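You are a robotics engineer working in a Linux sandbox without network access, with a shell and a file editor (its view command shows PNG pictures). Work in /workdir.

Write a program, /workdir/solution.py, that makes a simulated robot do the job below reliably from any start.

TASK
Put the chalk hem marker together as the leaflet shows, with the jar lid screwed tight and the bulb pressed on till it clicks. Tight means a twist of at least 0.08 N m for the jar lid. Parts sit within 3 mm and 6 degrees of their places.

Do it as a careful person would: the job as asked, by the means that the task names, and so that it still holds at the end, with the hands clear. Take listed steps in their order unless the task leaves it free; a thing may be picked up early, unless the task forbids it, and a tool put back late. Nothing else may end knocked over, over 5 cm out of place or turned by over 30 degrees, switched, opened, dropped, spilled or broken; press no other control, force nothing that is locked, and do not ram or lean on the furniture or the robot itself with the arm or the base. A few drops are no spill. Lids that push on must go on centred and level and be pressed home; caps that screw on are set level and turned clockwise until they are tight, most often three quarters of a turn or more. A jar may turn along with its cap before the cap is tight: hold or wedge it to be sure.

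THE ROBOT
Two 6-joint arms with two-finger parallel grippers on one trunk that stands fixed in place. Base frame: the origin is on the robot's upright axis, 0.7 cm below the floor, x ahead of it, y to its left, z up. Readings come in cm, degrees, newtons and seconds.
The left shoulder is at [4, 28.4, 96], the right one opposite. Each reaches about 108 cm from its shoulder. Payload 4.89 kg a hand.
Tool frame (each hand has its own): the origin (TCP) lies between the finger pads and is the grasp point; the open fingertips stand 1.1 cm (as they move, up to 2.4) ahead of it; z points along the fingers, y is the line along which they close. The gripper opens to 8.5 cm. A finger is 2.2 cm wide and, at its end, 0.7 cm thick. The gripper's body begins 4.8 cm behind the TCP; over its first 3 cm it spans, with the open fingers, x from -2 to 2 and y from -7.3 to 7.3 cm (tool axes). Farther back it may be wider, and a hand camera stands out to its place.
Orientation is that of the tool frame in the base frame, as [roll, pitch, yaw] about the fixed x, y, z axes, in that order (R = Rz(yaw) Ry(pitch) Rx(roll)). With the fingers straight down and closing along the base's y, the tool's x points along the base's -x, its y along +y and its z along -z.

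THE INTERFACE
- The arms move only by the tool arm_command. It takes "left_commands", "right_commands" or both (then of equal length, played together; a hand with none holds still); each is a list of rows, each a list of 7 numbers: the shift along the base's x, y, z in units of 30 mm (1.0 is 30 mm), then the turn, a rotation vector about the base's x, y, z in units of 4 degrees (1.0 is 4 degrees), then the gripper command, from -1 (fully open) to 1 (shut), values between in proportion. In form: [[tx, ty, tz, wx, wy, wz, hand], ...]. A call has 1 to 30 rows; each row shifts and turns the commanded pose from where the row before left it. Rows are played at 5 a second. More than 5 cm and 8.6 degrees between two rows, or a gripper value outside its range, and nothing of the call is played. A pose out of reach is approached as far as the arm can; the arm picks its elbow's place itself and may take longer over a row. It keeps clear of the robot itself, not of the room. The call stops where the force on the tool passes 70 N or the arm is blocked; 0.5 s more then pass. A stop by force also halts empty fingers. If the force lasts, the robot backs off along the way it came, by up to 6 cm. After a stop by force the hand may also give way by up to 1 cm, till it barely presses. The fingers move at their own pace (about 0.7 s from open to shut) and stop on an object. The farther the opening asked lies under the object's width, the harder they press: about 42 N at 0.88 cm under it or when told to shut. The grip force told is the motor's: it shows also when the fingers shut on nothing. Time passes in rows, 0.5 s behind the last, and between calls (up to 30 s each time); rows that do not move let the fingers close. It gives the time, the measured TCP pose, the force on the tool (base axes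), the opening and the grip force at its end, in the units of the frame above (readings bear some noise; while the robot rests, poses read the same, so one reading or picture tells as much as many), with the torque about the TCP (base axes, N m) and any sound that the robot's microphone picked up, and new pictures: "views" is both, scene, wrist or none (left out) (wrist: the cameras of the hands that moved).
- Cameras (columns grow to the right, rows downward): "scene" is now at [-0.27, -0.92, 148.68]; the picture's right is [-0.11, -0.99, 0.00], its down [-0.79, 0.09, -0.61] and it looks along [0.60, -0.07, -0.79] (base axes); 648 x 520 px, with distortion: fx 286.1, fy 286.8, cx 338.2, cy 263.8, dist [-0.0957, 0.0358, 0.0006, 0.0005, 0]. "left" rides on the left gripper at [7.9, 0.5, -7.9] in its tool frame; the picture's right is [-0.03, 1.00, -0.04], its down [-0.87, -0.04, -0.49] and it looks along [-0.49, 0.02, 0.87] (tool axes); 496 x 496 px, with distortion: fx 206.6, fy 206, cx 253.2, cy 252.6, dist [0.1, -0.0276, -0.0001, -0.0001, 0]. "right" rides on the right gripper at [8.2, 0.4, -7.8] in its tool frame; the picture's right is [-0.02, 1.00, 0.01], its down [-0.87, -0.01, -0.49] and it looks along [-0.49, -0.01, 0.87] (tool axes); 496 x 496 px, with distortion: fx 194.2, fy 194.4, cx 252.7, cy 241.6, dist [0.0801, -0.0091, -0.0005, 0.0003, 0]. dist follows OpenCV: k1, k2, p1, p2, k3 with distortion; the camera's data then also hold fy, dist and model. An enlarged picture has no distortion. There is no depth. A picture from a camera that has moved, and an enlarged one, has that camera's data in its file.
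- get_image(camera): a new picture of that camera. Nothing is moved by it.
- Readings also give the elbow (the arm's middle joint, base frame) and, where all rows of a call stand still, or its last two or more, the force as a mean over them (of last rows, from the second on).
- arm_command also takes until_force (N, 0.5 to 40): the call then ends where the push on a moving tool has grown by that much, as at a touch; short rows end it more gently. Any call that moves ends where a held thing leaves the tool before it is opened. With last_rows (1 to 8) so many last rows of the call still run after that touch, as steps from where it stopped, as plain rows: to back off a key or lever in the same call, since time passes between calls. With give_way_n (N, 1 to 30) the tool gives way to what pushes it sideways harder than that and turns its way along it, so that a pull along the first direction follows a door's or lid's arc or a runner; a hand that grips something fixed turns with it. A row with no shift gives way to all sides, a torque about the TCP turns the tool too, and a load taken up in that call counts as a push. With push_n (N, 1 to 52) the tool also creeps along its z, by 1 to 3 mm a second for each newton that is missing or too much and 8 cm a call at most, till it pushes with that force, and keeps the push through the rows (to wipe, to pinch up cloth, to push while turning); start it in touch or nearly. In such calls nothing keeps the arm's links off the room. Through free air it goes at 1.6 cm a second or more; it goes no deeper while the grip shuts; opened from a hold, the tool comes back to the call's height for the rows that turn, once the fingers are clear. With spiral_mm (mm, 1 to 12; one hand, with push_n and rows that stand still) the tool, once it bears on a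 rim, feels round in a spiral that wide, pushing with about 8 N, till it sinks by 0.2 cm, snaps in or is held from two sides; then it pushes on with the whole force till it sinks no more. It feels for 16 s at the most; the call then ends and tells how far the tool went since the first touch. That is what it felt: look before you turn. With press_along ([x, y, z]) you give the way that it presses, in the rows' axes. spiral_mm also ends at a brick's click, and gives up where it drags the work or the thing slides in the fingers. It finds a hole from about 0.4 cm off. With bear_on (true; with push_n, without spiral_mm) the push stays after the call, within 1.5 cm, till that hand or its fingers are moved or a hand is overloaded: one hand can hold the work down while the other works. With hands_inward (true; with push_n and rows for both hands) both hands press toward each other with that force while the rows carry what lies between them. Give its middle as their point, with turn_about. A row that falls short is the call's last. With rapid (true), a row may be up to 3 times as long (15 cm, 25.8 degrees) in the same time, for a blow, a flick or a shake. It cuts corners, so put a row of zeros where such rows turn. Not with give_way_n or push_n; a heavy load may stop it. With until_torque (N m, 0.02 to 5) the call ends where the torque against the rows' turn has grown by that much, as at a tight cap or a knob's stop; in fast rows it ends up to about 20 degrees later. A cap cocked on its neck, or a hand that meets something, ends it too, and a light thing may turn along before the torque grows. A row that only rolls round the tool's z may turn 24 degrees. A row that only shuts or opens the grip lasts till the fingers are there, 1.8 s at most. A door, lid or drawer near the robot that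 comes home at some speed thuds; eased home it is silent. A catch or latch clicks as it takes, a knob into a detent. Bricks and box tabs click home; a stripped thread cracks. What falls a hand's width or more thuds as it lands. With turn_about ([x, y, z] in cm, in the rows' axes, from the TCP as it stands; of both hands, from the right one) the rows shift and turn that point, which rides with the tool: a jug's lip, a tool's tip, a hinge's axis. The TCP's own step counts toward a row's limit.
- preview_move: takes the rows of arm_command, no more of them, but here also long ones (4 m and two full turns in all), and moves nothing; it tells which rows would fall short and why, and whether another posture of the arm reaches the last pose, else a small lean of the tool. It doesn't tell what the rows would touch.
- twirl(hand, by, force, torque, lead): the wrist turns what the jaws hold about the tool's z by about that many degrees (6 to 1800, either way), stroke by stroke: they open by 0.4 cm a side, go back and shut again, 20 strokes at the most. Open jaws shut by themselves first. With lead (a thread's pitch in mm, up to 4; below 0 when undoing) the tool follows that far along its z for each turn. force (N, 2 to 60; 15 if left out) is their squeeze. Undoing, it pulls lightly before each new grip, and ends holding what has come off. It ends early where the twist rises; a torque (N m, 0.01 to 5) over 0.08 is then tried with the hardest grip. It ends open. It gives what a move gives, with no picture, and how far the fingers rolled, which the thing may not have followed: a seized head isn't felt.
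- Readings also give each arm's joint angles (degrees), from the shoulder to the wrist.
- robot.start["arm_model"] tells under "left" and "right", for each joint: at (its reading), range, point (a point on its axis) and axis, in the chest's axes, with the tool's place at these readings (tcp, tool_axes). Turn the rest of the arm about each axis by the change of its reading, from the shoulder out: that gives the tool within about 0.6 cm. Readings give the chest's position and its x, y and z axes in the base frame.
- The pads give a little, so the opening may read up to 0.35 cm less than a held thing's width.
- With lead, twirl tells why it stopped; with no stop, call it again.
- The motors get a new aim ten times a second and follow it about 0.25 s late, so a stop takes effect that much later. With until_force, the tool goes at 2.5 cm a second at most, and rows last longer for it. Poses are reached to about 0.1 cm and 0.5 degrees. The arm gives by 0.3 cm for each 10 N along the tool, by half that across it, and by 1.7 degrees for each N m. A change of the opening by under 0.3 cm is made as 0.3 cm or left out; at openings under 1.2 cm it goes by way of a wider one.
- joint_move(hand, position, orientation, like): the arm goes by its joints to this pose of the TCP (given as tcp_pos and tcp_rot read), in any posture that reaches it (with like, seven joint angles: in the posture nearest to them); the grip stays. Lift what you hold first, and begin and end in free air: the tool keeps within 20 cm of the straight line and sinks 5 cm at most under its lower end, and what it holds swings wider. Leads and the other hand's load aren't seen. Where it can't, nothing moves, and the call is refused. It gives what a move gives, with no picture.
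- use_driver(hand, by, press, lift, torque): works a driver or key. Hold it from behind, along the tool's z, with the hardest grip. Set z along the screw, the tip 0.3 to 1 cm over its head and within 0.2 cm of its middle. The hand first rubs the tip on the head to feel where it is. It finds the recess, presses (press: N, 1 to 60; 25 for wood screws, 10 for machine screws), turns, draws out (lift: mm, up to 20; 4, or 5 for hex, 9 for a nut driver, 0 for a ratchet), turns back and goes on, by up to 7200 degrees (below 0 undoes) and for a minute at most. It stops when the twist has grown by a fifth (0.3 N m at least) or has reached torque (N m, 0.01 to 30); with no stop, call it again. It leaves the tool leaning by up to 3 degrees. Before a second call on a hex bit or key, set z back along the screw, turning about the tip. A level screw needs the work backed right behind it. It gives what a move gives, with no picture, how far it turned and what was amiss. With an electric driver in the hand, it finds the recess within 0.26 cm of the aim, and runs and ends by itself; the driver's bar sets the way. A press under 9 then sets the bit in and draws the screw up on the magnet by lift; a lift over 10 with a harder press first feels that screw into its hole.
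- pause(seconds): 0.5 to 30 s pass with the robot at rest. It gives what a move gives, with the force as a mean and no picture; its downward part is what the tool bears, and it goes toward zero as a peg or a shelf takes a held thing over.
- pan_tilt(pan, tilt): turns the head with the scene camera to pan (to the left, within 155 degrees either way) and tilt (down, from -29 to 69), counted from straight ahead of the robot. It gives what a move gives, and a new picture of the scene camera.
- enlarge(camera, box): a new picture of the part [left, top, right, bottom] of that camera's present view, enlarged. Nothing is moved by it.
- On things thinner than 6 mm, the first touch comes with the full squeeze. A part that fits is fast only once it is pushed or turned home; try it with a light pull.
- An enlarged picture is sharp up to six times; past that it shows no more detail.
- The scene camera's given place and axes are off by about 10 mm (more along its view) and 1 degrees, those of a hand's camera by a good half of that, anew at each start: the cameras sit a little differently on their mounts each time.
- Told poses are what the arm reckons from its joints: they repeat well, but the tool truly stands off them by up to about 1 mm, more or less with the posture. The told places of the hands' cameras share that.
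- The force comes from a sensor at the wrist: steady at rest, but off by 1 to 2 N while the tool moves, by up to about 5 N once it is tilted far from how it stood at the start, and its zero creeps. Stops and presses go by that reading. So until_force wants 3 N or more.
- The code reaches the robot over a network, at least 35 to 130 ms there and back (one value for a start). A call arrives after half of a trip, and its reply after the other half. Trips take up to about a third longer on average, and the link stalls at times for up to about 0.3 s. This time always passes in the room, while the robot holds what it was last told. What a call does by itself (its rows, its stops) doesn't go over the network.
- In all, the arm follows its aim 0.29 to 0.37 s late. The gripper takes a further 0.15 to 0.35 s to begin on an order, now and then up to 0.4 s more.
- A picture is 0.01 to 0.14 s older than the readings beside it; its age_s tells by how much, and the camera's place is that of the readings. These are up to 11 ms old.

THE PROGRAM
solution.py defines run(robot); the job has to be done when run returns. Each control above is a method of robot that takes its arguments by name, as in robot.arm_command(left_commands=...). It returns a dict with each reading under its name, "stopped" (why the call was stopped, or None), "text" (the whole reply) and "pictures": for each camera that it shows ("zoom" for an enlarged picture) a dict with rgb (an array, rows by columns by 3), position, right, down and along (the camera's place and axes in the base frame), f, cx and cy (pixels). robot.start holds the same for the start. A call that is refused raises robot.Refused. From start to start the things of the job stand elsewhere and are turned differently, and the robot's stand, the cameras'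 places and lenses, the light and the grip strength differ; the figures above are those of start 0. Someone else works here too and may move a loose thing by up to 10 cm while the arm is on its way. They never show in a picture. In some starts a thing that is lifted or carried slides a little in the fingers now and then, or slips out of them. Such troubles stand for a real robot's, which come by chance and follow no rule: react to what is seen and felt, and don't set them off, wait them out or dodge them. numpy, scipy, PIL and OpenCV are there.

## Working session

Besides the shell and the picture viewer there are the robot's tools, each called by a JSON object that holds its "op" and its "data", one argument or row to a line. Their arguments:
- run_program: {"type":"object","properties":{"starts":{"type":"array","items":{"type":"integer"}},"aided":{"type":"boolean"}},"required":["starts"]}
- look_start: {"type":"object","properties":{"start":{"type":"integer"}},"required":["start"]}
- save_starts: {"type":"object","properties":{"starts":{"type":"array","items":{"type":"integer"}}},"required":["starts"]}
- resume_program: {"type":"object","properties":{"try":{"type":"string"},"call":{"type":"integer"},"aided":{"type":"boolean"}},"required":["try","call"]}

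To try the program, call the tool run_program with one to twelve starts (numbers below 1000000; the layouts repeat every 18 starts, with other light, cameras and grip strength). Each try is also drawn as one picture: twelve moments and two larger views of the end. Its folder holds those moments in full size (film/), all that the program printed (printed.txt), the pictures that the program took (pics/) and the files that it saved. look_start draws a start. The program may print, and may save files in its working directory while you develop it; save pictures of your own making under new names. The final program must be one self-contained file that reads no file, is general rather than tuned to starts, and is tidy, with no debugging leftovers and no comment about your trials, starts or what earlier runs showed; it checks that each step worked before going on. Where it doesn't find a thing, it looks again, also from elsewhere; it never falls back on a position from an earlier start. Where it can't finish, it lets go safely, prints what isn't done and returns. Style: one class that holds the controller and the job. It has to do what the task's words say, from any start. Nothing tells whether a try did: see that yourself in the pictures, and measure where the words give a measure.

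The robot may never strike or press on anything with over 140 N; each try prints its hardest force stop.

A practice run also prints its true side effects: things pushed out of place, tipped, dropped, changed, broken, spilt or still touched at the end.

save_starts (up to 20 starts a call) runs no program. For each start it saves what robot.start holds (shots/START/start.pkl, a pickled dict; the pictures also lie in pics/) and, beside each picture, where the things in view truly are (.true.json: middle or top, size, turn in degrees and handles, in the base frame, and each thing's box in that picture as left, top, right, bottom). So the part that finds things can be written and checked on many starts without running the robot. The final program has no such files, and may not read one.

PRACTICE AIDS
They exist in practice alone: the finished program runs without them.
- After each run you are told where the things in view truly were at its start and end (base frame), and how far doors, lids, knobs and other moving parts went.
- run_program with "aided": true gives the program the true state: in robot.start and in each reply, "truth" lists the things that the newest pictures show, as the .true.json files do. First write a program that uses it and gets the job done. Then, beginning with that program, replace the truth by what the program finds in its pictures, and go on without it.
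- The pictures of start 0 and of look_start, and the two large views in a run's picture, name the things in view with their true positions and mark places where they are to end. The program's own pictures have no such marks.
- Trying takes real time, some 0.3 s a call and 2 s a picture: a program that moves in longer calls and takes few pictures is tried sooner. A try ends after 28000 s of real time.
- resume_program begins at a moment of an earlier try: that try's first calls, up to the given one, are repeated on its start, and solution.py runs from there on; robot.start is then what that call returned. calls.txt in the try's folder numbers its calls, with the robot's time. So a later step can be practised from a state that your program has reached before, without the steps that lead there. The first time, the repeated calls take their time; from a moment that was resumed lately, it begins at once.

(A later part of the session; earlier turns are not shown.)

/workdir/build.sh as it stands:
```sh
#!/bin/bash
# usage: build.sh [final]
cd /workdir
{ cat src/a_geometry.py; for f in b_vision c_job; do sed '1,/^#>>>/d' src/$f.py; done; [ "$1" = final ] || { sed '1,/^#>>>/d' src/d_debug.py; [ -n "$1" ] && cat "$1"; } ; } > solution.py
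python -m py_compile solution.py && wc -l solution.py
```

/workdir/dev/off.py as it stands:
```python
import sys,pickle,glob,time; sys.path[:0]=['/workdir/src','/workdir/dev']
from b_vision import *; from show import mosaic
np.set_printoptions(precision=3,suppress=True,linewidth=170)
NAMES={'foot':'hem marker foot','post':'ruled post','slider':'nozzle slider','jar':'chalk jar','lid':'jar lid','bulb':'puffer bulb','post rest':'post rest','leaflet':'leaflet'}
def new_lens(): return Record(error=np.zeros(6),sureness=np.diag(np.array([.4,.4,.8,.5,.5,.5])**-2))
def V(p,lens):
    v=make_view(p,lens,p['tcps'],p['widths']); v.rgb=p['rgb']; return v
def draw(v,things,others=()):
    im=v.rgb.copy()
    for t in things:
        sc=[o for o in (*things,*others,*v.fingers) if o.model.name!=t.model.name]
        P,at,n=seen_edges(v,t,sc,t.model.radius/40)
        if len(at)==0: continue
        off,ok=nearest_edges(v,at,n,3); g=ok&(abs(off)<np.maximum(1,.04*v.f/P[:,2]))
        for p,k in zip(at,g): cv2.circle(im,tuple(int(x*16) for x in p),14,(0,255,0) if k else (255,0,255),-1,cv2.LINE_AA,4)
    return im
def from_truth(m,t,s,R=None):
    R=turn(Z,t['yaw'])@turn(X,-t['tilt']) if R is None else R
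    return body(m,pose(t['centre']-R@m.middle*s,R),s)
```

```bash
cd /workdir && sed -n 361,700p src/c_job.py; cat src/d_debug.py; cat dev/ed.py dev/rv.py
```

```text
        views[0].lens.error, views[0].lens.sureness = learnt
        self.size, self.table = foot.size, foot.T[2, 3]
        self.note(foot)
        self.park()
        overview = self.look('scene', middle(foot), 16)
        seen = search(overview, [foot], 8)[0]
        overview.lens.error[:3] += (middle(foot) - middle(seen)) @ overview.told[:3, :3]
        overview.lens.error = fit([overview], [altered(foot, loose=np.zeros(7))])[0]

    def survey(self):
        """Finds the parts and what stands round them."""
        self.park()
        self.measure_foot()
        foot = self.things[FOOT.name]
        wide = self.look('scene', middle(foot), 60)
        self.note(find_leaflet(wide, self.table, middle(foot)))
        for step in STEPS:
            self.locate(step.part)
        post = middle(self.things[POST.name])
        if rest := self.spot('scene', REST, np.r_[post[:2], self.table], 18):
            self.note(rest)
        self.room = free_room(wide, self.table, self.obstacles(LEAFLET))
        self.bench = cv2.convexHull(np.float32([middle(thing)[:2] for thing in self.obstacles()]))[:, 0]

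    def review(self, step):
        """Looks afresh at the foot, the step's part and the parts still to come: any may have been moved."""
        self.park()
        foot = self.things[FOOT.name]
        view = self.look('scene', np.r_[self.bench.mean(0), self.table], 34)
        for shape in [FOOT] + [later.part for later in STEPS[self.done:]]:
            known = altered(self.things[shape.name], loose=ANYWHERE)
            seen = track(view, known, Z, 3, 1, self.screens())
            moved = norm(turn_vector(seen.T[:3, :3] @ known.T[:3, :3].T)) > 4 and shape is FOOT
            if seen.merit < shape.least or moved:
                below = np.r_[middle(known)[:2], self.table]
                if shape is FOOT:
                    self.locate(shape, [below])
                elif shape is step.part:
                    self.locate(shape, [below, self.homes(step)[0][:3, 3]])
                else:
                    self.note(self.spot('scene', shape, below, 16) or known)
        shift = self.things[FOOT.name].T @ inv(foot.T)
        for earlier in STEPS[:self.done]:
            self.things[earlier.part.name].T = shift @ self.things[earlier.part.name].T

    # ------------------------------------------------------------ taking and leaving

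    def offset(self, step):
        """How far the part is from sitting right: sideways, above its place, and in degrees; and that place."""
        part = self.things[step.part.name]
        T = self.tool(part.hand) @ part.T if part.hand else part.T
        home = max(self.homes(step), key=lambda home: home[:3, 0] @ T[:3, 0])
        if step.part.spins > 4:
            home[:3, :3] = swing(T[:3, 2], home[:3, 2]) @ T[:3, :3]
        off = inv(home) @ T
        return Record(aside=norm(off[:2, 3]), above=off[2, 3], degrees=norm(turn_vector(off[:3, :3])), home=home)

    def engaged(self, step):
        off = self.offset(step)
        return off.aside < .5 and off.degrees < 9 and -.6 < off.above < step.entry - .15

    def approach(self, step):
        """Brings a hand before the part, measuring it from two sides on the way. Returns the plan."""
        name, views, plan = step.part.name, [], self.choose(step)
        for _ in range(6):
            hand, before = plan.hand, plan.pick.T @ pose(-APPROACH * Z)
            known = altered(self.things[name], loose=ON_AXIS if self.engaged(step) else ANYWHERE)
            self.jaws(hand, plan.pick.opening)
            self.bring(hand, before if views else self.aside(hand, before, 4, middle(known)))
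            view = self.look(hand, middle(known), step.part.radius + (2 if views else 3.5))
            thing = track(view, known, Z, 30 / step.part.radius, 1 if views else 2.5, self.screens())
            if not views and not self.engaged(step):
                level = self.table if bottom(known) < self.table + 2 else bottom(known)
                rival = identify(view, step.part, self.size, level, middle(known), self.screens())
                thing = rival if rival.merit > thing.merit + .05 else thing
            if thing.merit < step.part.least - .15:
                raise RuntimeError(f'the {name} is not where it was')
            agreed = altered(thing)
            views = [earlier for earlier in views[-1:] if earlier.lens is view.lens] + [view]
            fit(views, [agreed], self.screens())
            if agreed.match < thing.match - .15:
                agreed, views = thing, []
            self.note(agreed)
            plan = self.choose(step)
            change = inv(before) @ plan.pick.T @ pose(-APPROACH * Z)
            if len(views) == 2 and plan.hand == hand and norm(change[:3, 3]) < 2.5 \
                    and norm(turn_vector(change[:3, :3])) < 20:
                return plan
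        raise RuntimeError(f'the pictures of the {name} do not agree')

    def take(self, step):
        """Grips the part where it lies. Returns the plan."""
        plan = self.approach(step)
        hand, thing = plan.hand, self.things[step.part.name]
        self.opening[hand] = plan.pick.opening
        self.glide(hand, plan.pick.T @ pose(-(APPROACH - 1) * Z))
        if self.feel(hand, plan.pick.T, .4):
            self.glide(hand, pose(.3 * Z) @ self.tool(hand))
            if norm((self.tool(hand) - plan.pick.T)[:3, 3]) > .7:
                raise RuntimeError(f'the fingers met something on their way to the {step.part.name}')
        self.jaws(hand, 0)
        self.wait(hand, 2)
        if abs(self.width(hand) - plan.grasp.width) > (1.5 if step.part is BULB else .4):
            self.jaws(hand, max(plan.pick.opening, self.width(hand) + 1))
            raise RuntimeError(f'the fingers did not close on the {step.part.name} as they should')
        held = inv(self.tool(hand)) @ plan.pick.T @ inv(plan.grasp.T)
        self.note(altered(thing, T=held, hand=hand, loose=IN_FINGERS))
        return plan

    def let_go(self, hand, opening):
        """Opens the fingers and draws them back along their length."""
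        if load := self.load(hand):
            self.note(altered(load, T=self.tool(hand) @ load.T, hand=None))
        self.jaws(hand, opening)
        self.glide(hand, within_reach(hand, self.tool(hand) @ pose(-(APPROACH + 2) * Z)))

    def lift(self, hand, height):
        self.glide(hand, within_reach(hand, pose(height * Z) @ self.tool(hand)), .7)

    def put_down(self, hand, site):
        """Sets the load on the table, by touch, at a pose that was planned for it."""
        self.travel(hand, within_reach(hand, pose(3 * Z) @ site.T))
        self.glide(hand, pose(1.5 * Z) @ site.T)
        self.feel(hand, pose(-.6 * Z) @ site.T, .15, 4)
        self.let_go(hand, site.opening)

    # ------------------------------------------------------------ fitting parts

    def tool_at(self, step, home, height):
        """The tool's pose that holds the part this high above its place."""
        return home @ pose(height * Z) @ inv(self.things[step.part.name].T)

    def line_up(self, step, plan):
        """Holds the part just over its seat, by pictures that show them both."""
        hand, views = plan.hand, []
        for _ in range(7):
            home = self.homes(step)[plan.place.index]
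            over, opening = self.tool_at(step, home, step.entry + 1.2), carry(home, step.entry * Z)
            if len(views) == 2:
                self.glide(hand, over)
            else:
                self.travel(hand, over if views else self.aside(hand, over, 2, opening))
            part, seat = self.things[step.part.name], altered(self.things[step.seat.name], loose=IN_STACK)
            held = carry(self.tool(hand), middle(part))
            view = self.look(hand, (held + opening) / 2, norm(held - opening) / 2 + 5)
            part = track(view, part, Y, 9, 1, self.screens())
            if part.match > .5:
                self.note(part)
            if not views:
                seat = track(view, seat, Z, 4, 2, self.screens())
                if seat.match < .5:
                    raise RuntimeError(f'the {step.seat.name} is not where it was')
            views, expected = views[:1] + [view], seat.match
            fit(views, [seat], self.screens(), .25)
            if seat.match < expected - .2:
                views = []
            self.note(seat)
            off = self.offset(step)
            if len(views) == 2 and part.match > .5 and off.aside < .3 and off.degrees < 3:
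                return
        raise RuntimeError(f'the {step.part.name} could not be lined up with the {step.seat.name}')

    def press(self, hand, axis, force, **options):
        self.wait(hand, 8, push_n=force, press_along=(-axis).tolist(), **options)

    def sink(self, step, hand):
        """Lowers the part into its seat by touch. Returns whether it went all the way."""
        home = self.offset(step).home
        if not self.engaged(step):
            self.glide(hand, self.tool_at(step, home, step.entry + .4), .4)
            self.feel(hand, self.tool_at(step, home, step.entry - .5), .12, 5)
        for _ in range(6):
            before = self.offset(step).above
            if before > step.stop + 1:
                self.feel(hand, self.tool_at(step, home, step.stop + .4), .25, 5)
            self.feel(hand, self.tool_at(step, home, step.stop - .5), .12, 5)
            self.press(hand, home[:3, 2], 10)
            above = self.offset(step).above
            if above < step.stop + .22:
                return True
            if above > before - .3 and above < step.entry - .7:
                self.regrip(step, hand)
            elif above > before - .3:
                return False
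        return False

    def regrip(self, step, hand):
        """Lets a part that binds in its seat right itself between the fingers."""
        part = self.things[step.part.name]
        self.note(altered(part, T=self.tool(hand) @ part.T, hand=None))
        self.jaws(hand, self.width(hand) + .6)
        self.jaws(hand, 0)
        self.note(part)

    def click_on(self, step, hand):
        """Presses the bulb on, harder each time, till it clicks."""
        for force in (18, 26, 34, 43, 52):
            if not self.clicked:
                self.press(hand, self.offset(step).home[:3, 2], force)
        return self.clicked

    def inspect(self, step, hand):
        """Measures, from two sides, how the part sits that the hand has just let go."""
        part = altered(self.things[step.part.name], loose=[.3, .3, .3, 2, 2, 4, 0])
        seat, views = altered(self.things[step.seat.name], loose=IN_STACK), []
        for k in range(2):
            if k:
                self.travel(hand, self.aside(hand, self.tool(hand), 1, part.T[:3, 3]))
            views.append(self.look(hand, part.T[:3, 3] + Z, min(step.part.radius, step.seat.radius) + 5))
        fit(views, [part, seat], self.screens())
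        if min(part.match, seat.match) < .35:
            raise RuntimeError(f'the {step.part.name} is not seen on the {step.seat.name}')
        self.note(part)
        self.note(seat)
        off = self.offset(step)
        if off.degrees < 6 and step.part.spins > 2:
            part.T = about(middle(part), swing(part.T[:3, 2], seat.T[:3, 2])) @ part.T
        return off

    def put_in(self, step):
        """Takes the part from wherever it is and puts it in its seat."""
        for _ in range(4):
            plan = self.take(step)
            if plan.direct:
                break
            self.lift(plan.hand, 3)
            self.put_down(plan.hand, plan.place)
        else:
            raise RuntimeError(f'the {step.part.name} cannot be carried to its place')
        hand, self.clicked = plan.hand, False
        try:
            for attempt in range(3):
                if attempt or not self.engaged(step):
                    self.lift(hand, step.entry + 1.5 - self.offset(step).above if attempt else 4)
                    self.line_up(step, plan)
                if self.sink(step, hand) and (step.part is not BULB or self.click_on(step, hand)):
                    break
            else:
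                raise RuntimeError(f'the {step.part.name} does not go in')
        except RuntimeError:
            if self.load(hand) and not self.engaged(step):
                self.lift(hand, 2)
                self.put_down(hand, plan.pick)
            raise
        self.let_go(hand, plan.place.opening)
        off = self.inspect(step, hand)
        if off.aside > .3 or off.above > step.stop + .3 or off.degrees > 6:
            raise RuntimeError(f'the {step.part.name} does not sit right')

    def twist(self, hand):
        return -self.tool(hand)[:3, 2] @ self.readings[f'{hand}_torque']

    def screw_tight(self, step):
        """Runs the lid down its thread, then tightens it by feel while pressing the marker to the table."""
        plan = self.take(altered(step, lean=8))
        hand, lid = plan.hand, self.things[LID.name]
        self.note(altered(lid, T=self.tool(hand) @ lid.T, hand=None))
        home = self.offset(step).home
        for by in (300, 900):
            self.call('twirl', hand=hand, by=by, force=20, torque=.06, lead=3)
            self.jaws(hand, plan.pick.opening)
            height = (self.tool(hand) - home @ plan.grasp.T)[:3, 3] @ home[:3, 2]
            self.feel(hand, self.tool(hand) @ pose((height - .05) * Z), .15)
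        self.note(altered(lid, T=home, hand=None))
        self.jaws(hand, 0)
        self.wait(hand, 3)
        zero = self.twist(hand)
        for _ in range(20):
            ahead = self.tool(hand) @ pose(R=turn(Z, 2))
            self.play(hand, [ahead] * 3, push_n=6)
            if self.twist(hand) - zero > TIGHT:
                break
        twist = self.twist(hand) - zero
        self.let_go(hand, plan.pick.opening)
        off = self.inspect(step, hand)
        if twist < TIGHT or off.above > .3 or off.degrees > 6:
            raise RuntimeError('the lid is not screwed down')
        print(f'The lid is tight at {twist:.2f} N m.')

    # ------------------------------------------------------------ the whole job

    def stand_back(self):
        """Frees and parks both hands."""
        for hand in SIDE:
            if self.tool(hand)[2, 3] < self.table + 35:
                self.let_go(hand, max(self.width(hand) + 1.2 * (self.opening[hand] == 0), 3))
        self.park()

    def advance(self):
        if self.bench is None:
            self.survey()
        else:
            self.review(STEPS[self.done])
        step = STEPS[self.done]
        if step.part is not LID or not self.engaged(step):
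            self.put_in(step)
        if step.part is LID:
            self.screw_tight(step)
        print(f'The {step.part.name} is on the {step.seat.name}.')
        self.done += 1

    def run(self):
        mishaps = 0
        while self.done < len(STEPS) and mishaps < 5:
            try:
                self.advance()
            except RuntimeError as mishap:
                print(f'Trouble: {mishap}.')
                mishaps += 1
                self.withdraw()
        self.park()
        if self.done < len(STEPS):
            print('Not done:', ', '.join(step.part.name for step in STEPS[self.done:]))

    def withdraw(self):
        try:
            self.stand_back()
        except RuntimeError as mishap:
            print(f'Trouble: {mishap}.')


def run(robot):
    HemMarkerJob(robot).run()
from c_job import *
#>>>
import pickle, time, traceback
np.set_printoptions(precision=2, suppress=True, linewidth=200)
NAMES = {'foot': 'hem marker foot', 'post': 'ruled post', 'slider': 'nozzle slider', 'jar': 'chalk jar', 'lid': 'jar lid', 'bulb': 'puffer bulb', 'post rest': 'post rest'}
LOG = []; VIEWS = []; JOB = []; FITS = []
def log(*a): LOG.append(f"{JOB[0].readings['t']:6.1f} #{JOB[0].n} " + ' '.join(f'{x:.2f}' if isinstance(x, float) else str(x) for x in a))
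def brief(t): return dict(name=t.model.name, T=t.T.copy(), size=t.size, hand=t.hand, loose=t.loose, match=t.match, merit=getattr(t, 'merit', 0))
def err(t, view=None):
    tr = (VIEWS[view.k]['truth'] if view else JOB[0].truth).get(NAMES.get(t.model.name))
    if not tr: return ''
    T = ((view.tools[t.hand] if view else JOB[0].tool(t.hand)) @ t.T) if t.hand else t.T
    return f"err {carry(T, t.model.middle * t.size) - tr['centre']} tilt {angle(T[:3, 2], Z):.1f}/{tr['tilt']} yaw {np.degrees(np.arctan2(T[1, 0], T[0, 0])):.1f}/{tr['yaw']}"
def wrap(name):
    f = globals()[name]
    def g(view, *a):
        g.depth[0] += 1; r = f(view, *a); g.depth[0] -= 1
        if not g.depth[0]:
            log(f'  {name} v{view.k}', r.model.name, 'merit', float(r.merit), 'match', float(r.match), middle(r), 'up', r.T[2, :3], err(r, view)); VIEWS[view.k]['fits'].append(brief(r))
        return r
    g.depth = DEPTH; globals()[name] = g
DEPTH = [0]
for n in ('track', 'identify', 'find_leaflet'): wrap(n)
class Debug(HemMarkerJob):
    n = 0
    def call(self, control, **a):
        self.n += 1; r = super().call(control, **a)
        for t in r.get('truth') or []: self.truth[t['name']] = t
        if control == 'enlarge':
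            p = dict(r['pictures']['zoom']); p['rgb'] = cv2.imencode('.png', p['rgb'])[1]
            p.update(cam=a['camera'], tcps={h: self.tool(h) for h in SIDE}, widths={h: self.width(h) for h in SIDE}, truth=dict(self.truth), things={k: brief(t) for k, t in self.things.items()}, fits=[], lens=dict(vars(altered(self.lenses[a['camera']], error=self.lenses[a['camera']].error.copy()))), table=self.table, size=self.size); VIEWS.append(p)
        heard = [l for l in r['text'].splitlines() if l.startswith('heard')]
        o = {k: v for k, v in a.items() if 'commands' not in k and k != 'press_along'}
        if control in ('arm_command', 'twirl') and (o or r['stopped'] or heard):
            h = a.get('hand') or ('left' if 'left_commands' in a else 'right'); s = ''
            if self.load(h) and self.done < 5: off = self.offset(STEPS[self.done]); s = f'above {off.above:.2f} aside {off.aside:.2f}'
            log('   ', control, o, (r['stopped'] or '')[-45:], heard or '', self.tool(h)[:3, 3], 'F', r[h + '_wrist_force'], 'M', r[h + '_torque'], 'w', self.width(h), s, r.get('fingers rolled', ''), r.get('strokes', ''))
        return r
    def look(self, *a):
        v = super().look(*a); v.k = len(VIEWS) - 1; return v
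    def note(self, t):
        log('  note', t.model.name, t.hand or '', middle(t), 'match', float(t.match), 'size', f'{t.size:.3f}', err(t)); return super().note(t)
    def calibrate(self, h):
        c = self.lenses[h].checks; super().calibrate(h)
        if not c: log('calibrated', h, self.lenses[h].checks, self.lenses[h].error)
    def choose(self, step):
        t0 = time.process_time(); p = super().choose(step)
        log('  plan', p.hand, 'direct' if p.direct else 'RELAY', 'cost', float(p.cost), float(p.pick.cost), float(p.place.cost), 'tcp', p.grasp.T[:3, 3], 'x', p.grasp.T[:3, 0], 'lean', round(angle(p.pick.T[:3, 2], -Z)), round(angle(p.place.T[:3, 2], -Z)), 'open', float(p.pick.opening), f'{time.process_time() - t0:.1f}s'); return p
    def inspect(self, step, hand):
        o = super().inspect(step, hand); log('INSPECT', step.part.name, 'aside', float(o.aside), 'above', float(o.above), 'deg', float(o.degrees)); return o
    def withdraw(self):
        log('TROUBLE', traceback.format_exc().splitlines()[-1]); super().withdraw()
def traced(name):
    f = getattr(Debug, name)
    def g(self, *a, **k):
        log(name, *[getattr(getattr(x, 'part', x), 'name', '') for x in a], f'cpu {time.process_time():.0f}'); return f(self, *a, **k)
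    setattr(Debug, name, g)
for n in ('survey', 'review', 'locate', 'take', 'line_up', 'sink', 'regrip', 'put_down', 'let_go', 'screw_tight'):
    if hasattr(Debug, n): traced(n)
def run(robot):
    job = Debug(robot); job.truth = {}; JOB.append(job)
    try: job.run()
    except Exception: print(traceback.format_exc()[-900:]); log(traceback.format_exc())
    print('t', job.readings['t'], 'views', len(VIEWS), 'calls', job.n, f'cpu {time.process_time():.0f}')
    open('log.txt', 'w').write('\n'.join(LOG) + '\n'); pickle.dump(VIEWS, open('views.pkl', 'wb'))
import re
class F:
    def __init__(s,n): s.p=f'/workdir/src/{n}.py'; s.t=open(s.p).read()
    def rep(s,a,b):
        assert s.t.count(a)==1,(s.t.count(a),a); s.t=s.t.replace(a,b); s.save()
    def fn(s,new,after=None):
        m=re.match(r'( *)def (\w+)',new); ind,name=m.groups()
        m=re.search(rf'^{ind}def {after or name}\(.*?\n(?=\n+ {{0,{len(ind)}}}\S|\Z)',s.t,re.S|re.M); assert m,name
        s.t=s.t[:m.end()]+('\n' if ind else '\n\n')+new+s.t[m.end():] if after else s.t[:m.start()]+new+s.t[m.end():]; s.save()
    def drop(s,name,ind='    '):
        m=re.search(rf'^{ind}def {name}\(.*?\n\n+(?= {{0,{len(ind)}}}\S)',s.t,re.S|re.M); s.t=s.t[:m.start()]+s.t[m.end():]; s.save()
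    def save(s): open(s.p,'w').write(s.t)
A,Bv,C,D=(F(n) for n in ('a_geometry','b_vision','c_job','d_debug'))
from off import *
MODELS={m.name:m for m in (FOOT,POST,SLIDER,JAR,LID,BULB,REST,LEAFLET)}
def B(b): return altered(body(MODELS[b['name']],b['T'],b['size'],b['hand'],b['loose']),match=b['match'],merit=b['merit'])
def load(run): return pickle.load(open(glob.glob(f'/workdir/runs/{run}/views.pkl')[0],'rb'))
def view(p):
    p=dict(p); p['rgb']=cv2.imdecode(p['rgb'],1); v=V(p,Record(**p['lens'])); v.things={k:B(b) for k,b in p['things'].items()}; v.fits=[B(b) for b in p['fits']]; v.p=p
    v.screens=[t for t in v.things.values() if t.model not in (LEAFLET,REST)] if False else [t for k,t in v.things.items() if k not in ('leaflet','post rest')]
    return v
if __name__=='__main__':
    ims=[]
    for a in sys.argv[1:]:
        if '_' in a: L=load(a); continue
        v=view(L[int(a.rstrip('r'))]); F={f.model.name:f for f in v.fits}
        im=v.rgb.copy() if a.endswith('r') else draw(v,list(F.values()) or v.screens,v.screens); cv2.putText(im,a,(5,20),0,.7,(255,255,0),2); ims.append(cv2.resize(im,(480,480*im.shape[0]//im.shape[1])))
    mosaic(ims,min(4,len(ims)))
```

```bash
cd /workdir && ls runs; grep -v "  note" runs/011_start19/log.txt | cut -c1-230 | tail -n 95
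```

```text
002_start4
004_start1
005_start1
006_start1
006_start19
007_start19
008_start19
009_start108
009_start109
009_start111
009_start112
009_start113
009_start115
009_start117
009_start119
009_start121
010_start108
010_start19
011_start108
011_start111
011_start112
011_start117
011_start121
011_start19
 463.8 #217   track v70 bulb merit 1.83 match 0.90 [-0.51 -0.05  1.32] up [ 0.76 -0.01 -0.65] err [ 0.05 -0.21  0.04] tilt 4.2/8 yaw 112.7/-68.0
 463.8 #217 sink bulb  cpu 66
 467.3 #219     arm_command {'until_force': 5}  the row's line, as far along as the tool got  [51.96 17.64 98.93] F [-2.4, 0.2, 3.6] M [-0.27, -0.27, -0.13] w 3.97 above 1.15 aside 0.07  
 468.9 #220     arm_command {'until_force': 5}  the row's line, as far along as the tool got  [51.97 17.62 98.9 ] F [-2.4, -0.2, 4.1] M [-0.21, -0.26, -0.15] w 3.97 above 1.12 aside 0.07  
 471.2 #221     arm_command {'push_n': 10}   [51.94 17.63 98.77] F [-3.8, -0.9, 10.6] M [-0.24, -0.17, -0.12] w 3.97 above 0.99 aside 0.10  
 472.7 #222 put_down   cpu 66
 488.0 #226     arm_command {'until_force': 4}  the row's line, as far along as the tool got  [38.33 12.86 76.84] F [-0.8, 2.1, 1.7] M [-0.17, 0.02, -0.14] w 3.97 above -17.83 aside 11.24  
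 488.0 #226 let_go   cpu 66
 492.4 #228 TROUBLE RuntimeError: the bulb does not go in
 492.4 #228 let_go   cpu 66
 502.6 #231 review bulb cpu 66
 502.6 #232   track v71 foot merit 1.74 match 0.81 [54.31 19.46 76.88] up [-0.05  0.01  1.  ] err [-0.49 -0.14  0.48] tilt 3.2/0 yaw -156.8/-157.0
 502.6 #232   track v71 bulb merit 2.15 match 0.90 [39.97 12.68 75.49] up [-0.97 -0.03  0.24] err [ 0.37  0.08 -0.21] tilt 76.1/75 yaw -163.4/-35.0
 502.6 #232 take bulb cpu 66
 502.6 #232   plan right direct cost 4.41 2.23 2.18 tcp [-0.63  0.    4.17] x [ 0.71 -0.    0.71] lean 35 45 open 5.73 0.7s
 511.0 #235   track v72 bulb merit 2.22 match 0.95 [39.58 12.6  75.79] up [-0.97 -0.04  0.25] err [-0.02 -0.    0.09] tilt 75.3/75 yaw -164.9/-35.0
 511.0 #235   identify v72 bulb merit 2.21 match 0.95 [39.57 12.6  75.8 ] up [0.97 0.02 0.26] err [-0.03 -0.    0.1 ] tilt 75.2/75 yaw 20.6/-35.0
 511.0 #235   plan right direct cost 3.23 0.93 2.30 tcp [0.63 0.   4.17] x [-0.71  0.    0.71] lean 30 46 open 5.73 0.7s
 515.4 #238   track v73 bulb merit 2.24 match 0.97 [39.64 12.64 75.81] up [-0.97 -0.05  0.25] err [0.04 0.04 0.11] tilt 75.3/75 yaw -165.3/-35.0
 515.4 #238   plan right direct cost 3.23 0.89 2.34 tcp [0.63 0.   4.17] x [-0.71  0.    0.71] lean 30 46 open 5.73 0.8s
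 520.9 #240     arm_command {'until_force': 6}   [38.71 12.05 76.85] F [-1.2, 1.5, 1.0] M [-0.15, -0.05, -0.14] w 5.81   
 526.7 #243 line_up bulb  cpu 69
 536.7 #246   track v74 bulb merit 1.10 match 0.54 [-0.47  0.14  1.5 ] up [-0.71  0.   -0.7 ] err [ 0.23 -0.05  0.09] tilt 2.1/3 yaw -67.2/-95.0
 536.7 #246   track v74 lid merit 1.92 match 0.87 [51.85 18.43 93.49] up [0.03 0.02 1.  ] err [ 0.05 -0.07 -0.01] tilt 2.2/2 yaw 23.2/-76.0
 539.7 #248   track v75 bulb merit 1.92 match 0.95 [-0.43 -0.02  1.4 ] up [-0.71  0.   -0.7 ] err [ 0.07 -0.13  0.15] tilt 2.6/4 yaw -66.6/-95.0
 539.7 #248 sink bulb  cpu 71
 544.0 #250     arm_command {'until_force': 5}   [52.07 17.62 98.48] F [-2.4, 0.2, 1.8] M [-0.23, -0.28, -0.13] w 4.00 above 0.61 aside 0.03  
 546.0 #251     arm_command {'until_force': 5}  the row's line, as far along as the tool got  [51.99 17.58 97.99] F [-2.8, -0.4, 4.2] M [-0.22, -0.22, -0.12] w 4.00 above 0.12 aside 0.08  
 548.4 #252     arm_command {'push_n': 10}   [51.98 17.58 97.9 ] F [-4.2, -1.1, 9.6] M [-0.25, -0.12, -0.08] w 4.00 above 0.03 aside 0.09  
 550.7 #253     arm_command {'push_n': 18}   [52.02 17.56 97.81] F [-6.9, -2.3, 17.8] M [-0.19, -0.03, -0.07] w 4.00 above -0.05 aside 0.07  
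 553.0 #254     arm_command {'push_n': 26}   [51.92 17.61 97.73] F [-8.9, -3.0, 24.7] M [-0.18, -0.04, -0.08] w 4.00 above -0.13 aside 0.13  
 555.3 #255     arm_command {'push_n': 34}  ['heard: snap'] [51.97 17.63 97.6 ] F [-11.6, -4.8, 33.3] M [-0.2, 0.06, -0.07] w 4.00 above -0.26 aside 0.09  
 555.3 #255 let_go   cpu 71
 560.9 #257 TROUBLE RuntimeError: the right arm did not get where it was sent
 560.9 #257 let_go   cpu 71
 572.4 #261 review bulb cpu 71
 572.4 #262   track v76 foot merit 1.76 match 0.88 [54.54 19.53 77.13] up [ 0.02 -0.01  1.  ] err [-0.26 -0.07  0.73] tilt 1.1/0 yaw -156.9/-157.0
 572.4 #262   track v76 bulb merit 2.09 match 0.89 [52.7  18.47 96.43] up [-0.01  0.03  1.  ] err [ 0.9   0.07 -0.17] tilt 2.1/2 yaw -66.4/-94.0
 572.4 #262 take bulb cpu 71
 572.4 #262   plan left direct cost 1.81 0.90 0.90 tcp [0.   0.   4.43] x [-1.  0.  0.] lean 3 3 open 5.73 1.2s
 579.6 #265   track v77 bulb merit 2.14 match 0.95 [51.75 18.45 96.5 ] up [-0.03  0.04  1.  ] err [-0.05  0.05 -0.1 ] tilt 3.0/2 yaw -63.2/-94.0
 579.6 #265   plan left direct cost 1.21 0.60 0.60 tcp [0.   0.   4.43] x [-1.  0.  0.] lean 3 3 open 5.73 1.2s
 584.0 #268   track v78 bulb merit 2.24 match 0.92 [51.76 18.4  96.53] up [-0.03  0.04  1.  ] err [-0.04  0.   -0.07] tilt 2.9/2 yaw -68.0/-94.0
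 584.0 #268   plan left direct cost 1.07 0.54 0.54 tcp [0.   0.   4.43] x [-1.  0.  0.] lean 3 3 open 5.73 1.2s
 590.0 #270     arm_command {'until_force': 6}   [51.69 18.43 98.11] F [-0.2, -0.1, 0.7] M [0.01, -0.04, 0.02] w 5.75   
 593.5 #272 sink bulb  cpu 75
 594.6 #273     arm_command {'until_force': 5}   [51.76 18.3  97.97] F [-0.3, 0.3, 4.5] M [0.09, -0.06, 0.02] w 4.05 above -0.03 aside 0.05  
 596.9 #274     arm_command {'push_n': 10}   [51.72 18.32 97.87] F [-1.4, -0.4, 9.8] M [0.06, -0.01, 0.03] w 4.05 above -0.13 aside 0.04  
 599.2 #275     arm_command {'push_n': 18}   [51.76 18.26 97.8 ] F [-3.3, -1.3, 17.1] M [0.09, 0.01, 0.06] w 4.05 above -0.20 aside 0.11  
 601.6 #276     arm_command {'push_n': 26}   [51.71 18.16 97.72] F [-5.3, -1.6, 26.4] M [0.11, 0.04, 0.05] w 4.05 above -0.28 aside 0.21  
 603.9 #277     arm_command {'push_n': 34}   [51.71 18.2  97.69] F [-7.6, -3.1, 33.4] M [0.05, 0.06, 0.04] w 4.05 above -0.31 aside 0.18  
 606.2 #278     arm_command {'push_n': 43}   [51.69 18.1  97.63] F [-10.2, -3.8, 44.9] M [0.06, 0.09, 0.05] w 4.05 above -0.36 aside 0.28  
 608.5 #279     arm_command {'push_n': 52}   [51.71 18.07 97.6 ] F [-12.4, -5.2, 51.6] M [-0.05, 0.11, 0.05] w 4.05 above -0.39 aside 0.34  
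 610.4 #280 TROUBLE RuntimeError: the left arm did not get where it was sent
 610.4 #280 let_go   cpu 75
 618.6 #283 review bulb cpu 75
 618.6 #284   track v79 foot merit 1.77 match 0.89 [54.54 19.52 77.14] up [ 0.02 -0.01  1.  ] err [-0.26 -0.08  0.74] tilt 1.2/0 yaw -156.9/-157.0
 618.6 #284   track v79 bulb merit 2.09 match 0.90 [52.4  18.4  96.59] up [-0.01  0.03  1.  ] err [ 0.7  -0.   -0.01] tilt 1.9/2 yaw -67.1/-94.0
 618.6 #284 take bulb cpu 76
 618.6 #284   plan left direct cost 1.68 0.82 0.86 tcp [0.   0.   4.43] x [-1.  0.  0.] lean 2 2 open 5.73 1.2s
 625.4 #287   track v80 bulb merit 2.16 match 0.96 [51.7  18.42 96.52] up [-0.02  0.03  1.  ] err [-0.    0.02 -0.08] tilt 2.1/2 yaw -76.5/-94.0
 625.4 #287   plan left direct cost 1.55 0.57 0.97 tcp [0.   0.   4.43] x [ 1. -0.  0.] lean 2 2 open 5.73 1.2s
 629.8 #290   track v81 bulb merit 2.19 match 0.97 [51.76 18.48 96.59] up [-0.02  0.03  1.  ] err [ 0.06  0.08 -0.01] tilt 2.1/2 yaw -74.8/-94.0
 629.8 #290   plan left direct cost 1.39 0.51 0.88 tcp [0.   0.   4.43] x [ 1. -0.  0.] lean 2 2 open 5.73 1.2s
 635.6 #292     arm_command {'until_force': 6}   [51.61 18.37 98.14] F [-0.4, -0.4, 1.0] M [0.04, -0.04, -0.01] w 5.72   
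 638.7 #294 sink bulb  cpu 80
 640.2 #295     arm_command {'until_force': 5}  the row's line, as far along as the tool got  [51.69 18.32 98.13] F [-0.7, -0.5, 2.5] M [0.03, -0.09, -0.01] w 4.05 above 0.05 aside 0.05  
 642.5 #296     arm_command {'push_n': 10}   [51.64 18.36 98.  ] F [-2.3, -1.1, 9.7] M [0.06, -0.05, 0.0] w 4.05 above -0.08 aside 0.10  
 644.8 #297     arm_command {'push_n': 18}   [51.7  18.32 97.94] F [-4.8, -2.2, 17.5] M [0.07, 0.06, -0.01] w 4.05 above -0.14 aside 0.05  
 647.2 #298     arm_command {'push_n': 26}   [51.69 18.23 97.85] F [-7.0, -2.9, 26.7] M [0.13, 0.14, 0.03] w 4.05 above -0.23 aside 0.05  
 649.5 #299     arm_command {'push_n': 34}   [51.66 18.23 97.81] F [-8.5, -3.6, 33.4] M [0.13, 0.17, 0.02] w 4.05 above -0.27 aside 0.05  
 651.8 #300     arm_command {'push_n': 43}   [51.67 18.16 97.76] F [-11.9, -4.4, 45.1] M [0.17, 0.27, 0.05] w 4.05 above -0.32 aside 0.12  
 654.1 #301     arm_command {'push_n': 52}   [51.67 18.09 97.7 ] F [-12.7, -5.5, 51.1] M [0.18, 0.22, 0.02] w 4.05 above -0.37 aside 0.20  
 656.0 #302 TROUBLE RuntimeError: the left arm did not get where it was sent
 656.0 #302 let_go   cpu 80
 664.2 #305 review bulb cpu 80
 664.2 #306   track v82 foot merit 1.77 match 0.89 [54.54 19.52 77.15] up [ 0.02 -0.01  1.  ] err [-0.26 -0.08  0.75] tilt 1.3/0 yaw -157.0/-157.0
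 664.2 #306   track v82 bulb merit 2.08 match 0.90 [52.37 18.54 96.64] up [-0.03  0.01  1.  ] err [0.67 0.04 0.04] tilt 2.0/2 yaw -138.7/-93.0
 664.2 #306 take bulb cpu 81
 664.2 #306   plan right direct cost 1.57 0.79 0.79 tcp [0.   0.   4.43] x [ 1. -0.  0.] lean 2 2 open 5.73 1.2s
 672.5 #309   track v83 bulb merit 2.10 match 0.96 [51.73 18.42 96.7 ] up [-0.04 -0.    1.  ] err [ 0.03 -0.08  0.1 ] tilt 2.1/2 yaw -144.9/-93.0
 672.5 #309   plan right direct cost 1.37 0.68 0.68 tcp [0.   0.   4.43] x [ 1. -0.  0.] lean 2 2 open 5.73 1.1s
 677.2 #312   track v84 bulb merit 2.20 match 0.98 [51.77 18.45 96.76] up [-0.03 -0.    1.  ] err [ 0.07 -0.05  0.16] tilt 2.0/2 yaw -154.8/-93.0
 677.2 #312   plan right direct cost 1.07 0.52 0.55 tcp [0.   0.   4.43] x [ 1. -0.  0.] lean 2 2 open 5.73 1.2s
 683.0 #314     arm_command {'until_force': 6}   [51.65 18.43 98.32] F [-0.2, 1.3, 0.5] M [-0.19, -0.02, 0.01] w 5.75   
 686.0 #316 sink bulb  cpu 85
 687.6 #317     arm_command {'until_force': 5}  the row's line, as far along as the tool got  [51.67 18.3  98.27] F [-0.2, 1.4, 2.3] M [-0.21, -0.13, 0.0] w 4.05 above 0.17 aside 0.05  
 689.9 #318     arm_command {'push_n': 10}   [51.59 18.41 98.14] F [-2.2, -0.5, 9.8] M [-0.18, -0.12, -0.04] w 4.05 above 0.04 aside 0.09  
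 692.2 #319     arm_command {'push_n': 18}   [51.62 18.45 98.09] F [-4.8, -1.7, 17.6] M [-0.23, -0.08, -0.05] w 4.05 above -0.01 aside 0.11  
 694.5 #320     arm_command {'push_n': 26}   [51.58 18.45 98.04] F [-6.5, -2.3, 25.3] M [-0.27, -0.04, -0.05] w 4.05 above -0.06 aside 0.13  
 696.9 #321     arm_command {'push_n': 34}   [51.54 18.46 97.99] F [-8.2, -2.9, 33.1] M [-0.34, -0.07, -0.06] w 4.05 above -0.11 aside 0.15  
 699.2 #322     arm_command {'push_n': 43}   [51.58 18.53 97.94] F [-10.6, -4.1, 42.2] M [-0.36, -0.01, -0.05] w 4.05 above -0.16 aside 0.21  
 701.5 #323     arm_command {'push_n': 52}   [51.44 18.65 97.81] F [-12.8, -3.3, 52.6] M [-0.11, 0.14, 0.06] w 4.05 above -0.29 aside 0.43  
 703.5 #324 TROUBLE RuntimeError: the right arm did not get where it was sent
 703.5 #324 let_go   cpu 85
```

```bash
cd /workdir && sed -n '250,262p' runs/011_start19/calls.txt | cut -c1-400; ls runs/011_start19; grep -v "  note" runs/011_start19/log.txt | cut -c1-230 | grep -n "take bulb" | head -1;  grep -v "  note" runs/011_start19/log.txt | cut -c1-230 | awk '$1>425 && $1<465'
```

```text
250 544.0 s arm_command
251 546.0 s arm_command
252 548.4 s arm_command
253 550.7 s arm_command
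254 553.0 s arm_command
255 555.3 s arm_command
256 558.3 s arm_command
257 560.9 s arm_command
258 562.2 s arm_command
259 564.7 s arm_command
260 571.5 s arm_command
261 572.4 s arm_command
262 572.5 s enlarge
calls.txt
film
film.png
log.txt
pics
printed.txt
solution.py
views.pkl
131: 388.6 #171 take bulb cpu 57
 425.8 #187   track v60 bulb merit 1.89 match 0.93 [-0.56 -0.    1.26] up [ 0.81 -0.   -0.59] err [ 0.09 -0.21  0.04] tilt 9.1/2 yaw 116.2/-64.0
 427.5 #189   track v61 bulb merit 1.80 match 0.92 [-0.58 -0.03  1.25] up [ 0.82 -0.   -0.58] err [ 0.09 -0.29  0.08] tilt 2.2/9 yaw 117.0/-64.0
 427.5 #189 sink bulb  cpu 62
 431.4 #191     arm_command {'until_force': 5}  the row's line, as far along as the tool got  [52.1  17.54 98.94] F [-2.9, -0.5, 3.6] M [-0.23, -0.26, -0.17] w 3.97 above 1.09 aside 0.04  
 433.0 #192     arm_command {'until_force': 5}  the row's line, as far along as the tool got  [52.06 17.53 98.9 ] F [-2.8, -0.4, 4.2] M [-0.21, -0.27, -0.19] w 3.97 above 1.05 aside 0.07  
 435.3 #193     arm_command {'push_n': 10}   [52.08 17.57 98.8 ] F [-4.0, -1.0, 9.1] M [-0.23, -0.21, -0.15] w 3.97 above 0.95 aside 0.04  
 436.8 #194 line_up bulb  cpu 62
 438.7 #196   track v62 bulb merit 1.84 match 0.92 [-0.58 -0.02  1.29] up [ 0.82 -0.   -0.57] err [ 0.07 -0.23 -0.02] tilt 1.8/10 yaw 117.0/-64.0
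 438.7 #196   track v62 lid merit 1.39 match 0.88 [51.87 18.35 93.56] up [0.04 0.01 1.  ] err [ 0.07 -0.05  0.06] tilt 2.1/2 yaw 26.2/-76.0
 441.7 #198   track v63 bulb merit 1.72 match 0.94 [-0.65 -0.03  1.25] up [ 0.87 -0.   -0.5 ] err [ 0.11 -0.34  0.01] tilt 4.8/10 yaw 114.1/-66.0
 443.4 #200   track v64 bulb merit 1.83 match 0.93 [-0.56 -0.01  1.29] up [ 0.82 -0.01 -0.58] err [ 0.08 -0.24 -0.06] tilt 6.8/16 yaw 112.6/-68.0
 445.2 #202   track v65 bulb merit 1.75 match 0.92 [-0.64 -0.03  1.27] up [ 0.87 -0.01 -0.5 ] err [ 0.1  -0.32  0.01] tilt 5.0/10 yaw 112.0/-68.0
 446.9 #204   track v66 bulb merit 1.80 match 0.92 [-0.59 -0.    1.31] up [ 0.81 -0.01 -0.58] err [ 0.15 -0.2  -0.06] tilt 7.0/15 yaw 112.2/-68.0
 448.6 #206   track v67 bulb merit 1.79 match 0.92 [-0.6  -0.01  1.3 ] up [ 0.82 -0.01 -0.58] err [ 0.06 -0.22 -0.01] tilt 2.1/10 yaw 110.9/-70.0
 448.6 #206 sink bulb  cpu 64
 452.5 #208     arm_command {'until_force': 5}  the row's line, as far along as the tool got  [51.93 17.55 98.89] F [-2.9, -0.1, 3.8] M [-0.26, -0.26, -0.21] w 3.97 above 1.07 aside 0.06  
 454.1 #209     arm_command {'until_force': 5}  the row's line, as far along as the tool got  [51.96 17.53 98.87] F [-2.8, 0.0, 3.7] M [-0.18, -0.24, -0.21] w 3.97 above 1.05 aside 0.04  
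 456.4 #210     arm_command {'push_n': 10}   [51.99 17.52 98.77] F [-4.7, -1.0, 9.0] M [-0.19, -0.15, -0.21] w 3.97 above 0.95 aside 0.04  
 457.9 #211 line_up bulb  cpu 64
 459.9 #213   track v68 bulb merit 1.81 match 0.90 [-0.57 -0.01  1.28] up [ 0.82 -0.01 -0.57] err [ 0.08 -0.23  0.06] tilt 1.7/10 yaw 110.9/-70.0
 459.9 #213   track v68 lid merit 1.37 match 0.86 [51.85 18.43 93.5 ] up [0.03 0.02 1.  ] err [ 0.05 -0.07  0.  ] tilt 2.2/2 yaw 21.3/-76.0
 462.2 #215   track v69 bulb merit 1.74 match 0.93 [-0.56 -0.07  1.31] up [ 0.79 -0.01 -0.61] err [ 0.05 -0.18  0.04] tilt 4.7/11 yaw 112.0/-69.0
 463.8 #217   track v70 bulb merit 1.83 match 0.90 [-0.51 -0.05  1.32] up [ 0.76 -0.01 -0.65] err [ 0.05 -0.21  0.04] tilt 4.2/8 yaw 112.7/-68.0
 463.8 #217 sink bulb  cpu 66
```

```bash
cd /workdir && grep -v "  note" runs/011_start121/log.txt | cut -c1-230 | awk '/take bulb/{f=1} f' | head -n 32
```

```text
 416.3 #180 take bulb cpu 54
 416.3 #180   plan right direct cost 3.86 1.73 2.13 tcp [0.63 0.   4.22] x [-0.71  0.    0.71] lean 30 44 open 5.80 0.5s
 427.5 #184   track v57 bulb merit 2.11 match 0.96 [34.59 -8.71 76.3 ] up [ 0.97 -0.    0.26] err [-0.01 -0.01  0.  ] tilt 74.9/75 yaw -44.7/-96.0
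 427.5 #184   identify v57 bulb merit 2.11 match 0.96 [34.59 -8.71 76.3 ] up [ 0.97 -0.    0.26] err [-0.01 -0.01  0.  ] tilt 74.9/75 yaw -44.5/-96.0
 427.5 #184   plan right direct cost 3.45 1.14 2.31 tcp [0.63 0.   4.22] x [-0.71  0.    0.71] lean 30 47 open 5.80 0.5s
 435.3 #187   track v58 bulb merit 2.21 match 0.98 [34.69 -8.73 76.37] up [ 0.96 -0.02  0.27] err [ 0.09 -0.03  0.07] tilt 74.4/75 yaw -35.4/-96.0
 435.3 #187   plan right direct cost 3.41 1.11 2.31 tcp [0.63 0.   4.22] x [-0.71  0.    0.71] lean 29 47 open 5.80 0.5s
 440.4 #189     arm_command {'until_force': 6}   [33.94 -7.91 77.29] F [-1.1, 0.8, 0.3] M [-0.11, -0.14, 0.06] w 5.83   
 446.3 #192 line_up bulb  cpu 57
 455.2 #195   track v59 bulb merit 1.07 match 0.50 [-0.63 -0.1   1.51] up [-0.71 -0.   -0.7 ] err [-0.14 -0.07 -0.13] tilt 2.1/2 yaw -101.2/-118.0
 455.2 #195   track v59 lid merit 1.76 match 0.86 [37.6   5.74 94.66] up [0.04 0.01 1.  ] err [-0.1  -0.16  0.16] tilt 2.2/2 yaw 107.7/-37.0
 458.7 #197   track v60 bulb merit 1.75 match 0.93 [-0.57 -0.02  1.33] up [-0.74 -0.   -0.67] err [-0.02 -0.15 -0.11] tilt 1.8/2 yaw -102.5/-119.0
 458.7 #197 sink bulb  cpu 58
 462.9 #199     arm_command {'until_force': 5}   [37.62  5.01 99.63] F [0.1, -3.2, 2.0] M [0.09, 0.03, 0.12] w 4.03 above 0.59 aside 0.04  
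 465.1 #200     arm_command {'until_force': 5}   [37.57  4.98 98.94] F [0.5, -3.4, 4.8] M [-0.08, 0.05, 0.13] w 4.03 above -0.10 aside 0.04  
 467.4 #201     arm_command {'push_n': 10}   [37.57  4.91 98.78] F [1.7, -4.8, 9.3] M [-0.06, 0.1, 0.19] w 4.03 above -0.26 aside 0.11  
 469.7 #202     arm_command {'push_n': 18}   [37.65  4.88 98.64] F [1.7, -6.7, 17.7] M [0.03, 0.08, 0.13] w 4.03 above -0.39 aside 0.16  
 472.1 #203     arm_command {'push_n': 26}  ['heard: snap'] [37.65  4.86 98.5 ] F [2.3, -9.5, 24.8] M [0.04, 0.05, 0.11] w 4.03 above -0.53 aside 0.18  
 472.1 #203 let_go   cpu 58
 477.6 #205 TROUBLE RuntimeError: the right arm did not get where it was sent
 477.6 #205 let_go   cpu 58
 491.0 #209 review bulb cpu 58
 491.0 #210   track v61 foot merit 2.00 match 0.95 [34.03 14.76 77.18] up [-0.01  0.    1.  ] err [-0.07 -0.14  0.18] tilt 0.6/0 yaw 111.7/112.0
 491.0 #210   track v61 bulb merit 2.09 match 0.92 [38.4   6.02 96.41] up [-0.03 -0.04  1.  ] err [ 0.8   0.22 -1.19] tilt 2.9/2 yaw -104.6/-119.0
 491.0 #210 take bulb cpu 58
 491.0 #210   plan right direct cost 1.84 0.92 0.92 tcp [0.   0.   4.48] x [ 1. -0.  0.] lean 2 2 open 5.80 1.3s
 498.6 #213   track v62 bulb merit 2.13 match 0.96 [37.61  5.75 97.55] up [-0.04 -0.02  1.  ] err [ 0.01 -0.05 -0.05] tilt 2.5/2 yaw -99.0/-119.0
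 498.6 #213   plan right direct cost 1.64 0.57 1.06 tcp [0.   0.   4.48] x [ 1. -0.  0.] lean 2 2 open 5.80 1.2s
 503.3 #216   track v63 bulb merit 2.26 match 0.97 [37.71  5.73 97.59] up [-0.04 -0.02  1.  ] err [ 0.11 -0.07 -0.01] tilt 2.5/2 yaw -98.9/-119.0
 503.3 #216   plan right direct cost 1.47 0.52 0.95 tcp [0.   0.   4.48] x [ 1. -0.  0.] lean 2 2 open 5.80 1.3s
 509.2 #218     arm_command {'until_force': 6}   [37.64  5.79 99.21] F [0.2, -1.4, 0.4] M [0.21, 0.01, 0.02] w 5.83   
 512.7 #220 sink bulb  cpu 63
```

```bash
cd /workdir && cat > /tmp/probe.py <<'EOF'
def run(robot):
    np.set_printoptions(precision=2, suppress=True)
    def show(r, tag): print(tag, r['t'], r['right_tcp_pos'], r['right_tcp_rot'], r['right_wrist_force'], r['right_width'], r['stopped'])
    show(dict(robot.start, stopped=None), 'start')
    r = robot.arm_command(right_commands=[[0,0,0,0,0,0,1-2*5.73/8.5]]*3); show(r, 'open'); print(r['text'][:400])
    R = Rotation.from_euler('xyz', r['right_tcp_rot'], degrees=True).as_matrix()
    print('goal', r['right_tcp_pos'] - 7.5*R[:,2])
    r = robot.arm_command(right_commands=[[*(-7.5/8/3*R[:,2]),0,0,0,1-2*5.73/8.5]]*8+[[0,0,0,0,0,0,1-2*5.73/8.5]]); show(r, 'back'); print(r['text'][:400])
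    r = robot.arm_command(right_commands=[[0,0,0,0,0,0,1-2*5.73/8.5]]*3); show(r, 'wait')
EOF
./build.sh /tmp/probe.py
```

```text
1474 solution.py
```

{"op": "resume_program", "data": {
  "try": "011_start19",
  "call": 255,
  "aided": true
}}

```text
start 19: the program ran to its end; ended at 562 s after 3 calls; force stops 0; side effects: none; picture: runs/012_start19/film.png
truly, at the start (base frame, cm): hem marker foot middle [54.8, 19.6, 76.4], turned -157.0 degrees; ruled post middle [40.5, 32.8, 76.0], turned -56.0 degrees; nozzle slider middle [69.2, 10.5, 75.2], turned 171.0 degrees; chalk jar middle [62.1, 2.9, 76.3], turned -100.0 degrees; jar lid middle [77.7, 0.4, 75.0], turned -146.0 degrees; puffer bulb middle [39.3, 13.2, 75.7], turned 19.0 degrees; post rest middle [43.0, 31.9, 74.6], turned -46.0 degrees; black crepe swatch middle [76.1, -13.9, 75.5], turned -69.0 degrees; leaflet middle [78.1, 38.1, 87.5], turned -43.0 degrees; grey wool swatch middle [80.8, -21.1, 75.5], turned -69.0 degrees; card rest middle [86.3, -14.6, 74.6], turned -69.0 degrees; green satin swatch middle [89.2, -9.0, 75.5], turned -69.0 degrees; red satin swatch middle [93.9, -16.1, 75.5], turned -69.0 degrees
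truly, at the end (base frame, cm): hem marker foot middle [54.8, 19.6, 76.4], turned -157.0 degrees; ruled post middle [57.6, 20.8, 84.8], turned -157.0 degrees; nozzle slider middle [53.5, 19.1, 89.4], turned -157.0 degrees; chalk jar middle [51.9, 18.5, 90.8], turned -67.0 degrees; jar lid middle [51.9, 18.5, 93.5], turned -77.0 degrees; puffer bulb middle [51.8, 18.4, 96.6], turned -94.0 degrees; post rest middle [43.0, 31.9, 74.6], turned -46.0 degrees; leaflet middle [78.1, 38.1, 87.5], turned -43.0 degrees; black crepe swatch middle [76.1, -13.9, 75.5], turned -69.0 degrees
start 555.3 [51.96, 17.61, 97.62] [176.7, -47.1, 116.0] [-11.6, -4.8, 33.3] 4.0 None
open 558.3 [51.97, 17.56, 97.87] [177.3, -47.2, 115.6] [-2.0, 0.0, 1.3] 5.75 None
t: 558.3
left_tcp_pos: [37.1, 28.6, 135.4]
left_tcp_rot: [179.9, 0.2, -179.8]
left_wrist_force: [-0.1, -0.3, 0.5]
left_mean force: [-0.06, -0.38, 0.5]
left_torque: [0.05, 0.0, 0.0]
left_width: 3.35
left_grip_force: 0.1
left_joint angles: [0.0, -15.1, 0.0, 70.0, 55.2, 90.1, 0.3]
left_elbow: [-5.11, 41.31, 137.01]
right_tcp_pos: [51.97, 17.56, 97.87]
right_tcp_rot: [177.3, -47.2, 115.6]
right_wrist_
goal [ 54.03  12.45 102.96]
back 560.9 [54.16, 12.56, 101.35] [176.8, -46.6, 115.5] [-1.8, 0.1, 1.6] 5.75 None
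t: 560.9
left_tcp_pos: [37.1, 28.6, 135.4]
left_tcp_rot: [179.9, 0.2, -179.8]
left_wrist_force: [0.1, -0.4, 0.4]
left_torque: [0.08, 0.01, 0.0]
left_width: 3.35
left_grip_force: 0.0
left_joint angles: [0.0, -15.1, 0.0, 70.0, 55.2, 90.1, 0.3]
left_elbow: [-5.11, 41.31, 137.01]
right_tcp_pos: [54.16, 12.56, 101.35]
right_tcp_rot: [176.8, -46.6, 115.5]
right_wrist_force: [-1.8, 0.1, 1.6]
right_torque
wait 562.2 [54.16, 12.57, 101.33] [176.8, -46.5, 115.5] [-1.8, 0.1, 1.9] 5.75 None
```

```bash
cd /workdir && cat > /tmp/probe.py <<'EOF'
def run(robot):
    np.set_printoptions(precision=2, suppress=True)
    def show(r, tag): print(tag, r['t'], r['right_tcp_pos'], r['right_tcp_rot'], r['right_wrist_force'], r['right_width'], r['stopped'], [l for l in r['text'].splitlines() if not l.startswith(('left_', 'right_', 't:', 'chest', 'head'))])
    show(dict(robot.start, stopped=None), 'start')
    def go(d, n, g=1, **k): 
        r = robot.arm_command(right_commands=[[*(np.array(d)/3/n),0,0,0,g]]*n, **k); show(r, f'{d} {k}')
    go([0,0,0], 3)
    go([0,0,0], 3)
    go([0,0,.1], 2)
    go([0,0,.1], 2)
    go([0,0,.1], 2)
    go([0,0,0], 8, push_n=30, press_along=[0,0,-1])
    go([0,0,.3], 2)
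    go([0,0,0], 8, push_n=30, press_along=[0,0,-1])
    go([0,0,0], 8, push_n=2, press_along=[0,0,-1])
    go([0,0,0], 3, -.35)
    go([0,0,.5], 2, -.35)
    go([0,0,.5], 2, -.35)
    go([0,0,3], 3, -.35)
EOF
./build.sh /tmp/probe.py
```

```text
1484 solution.py
```

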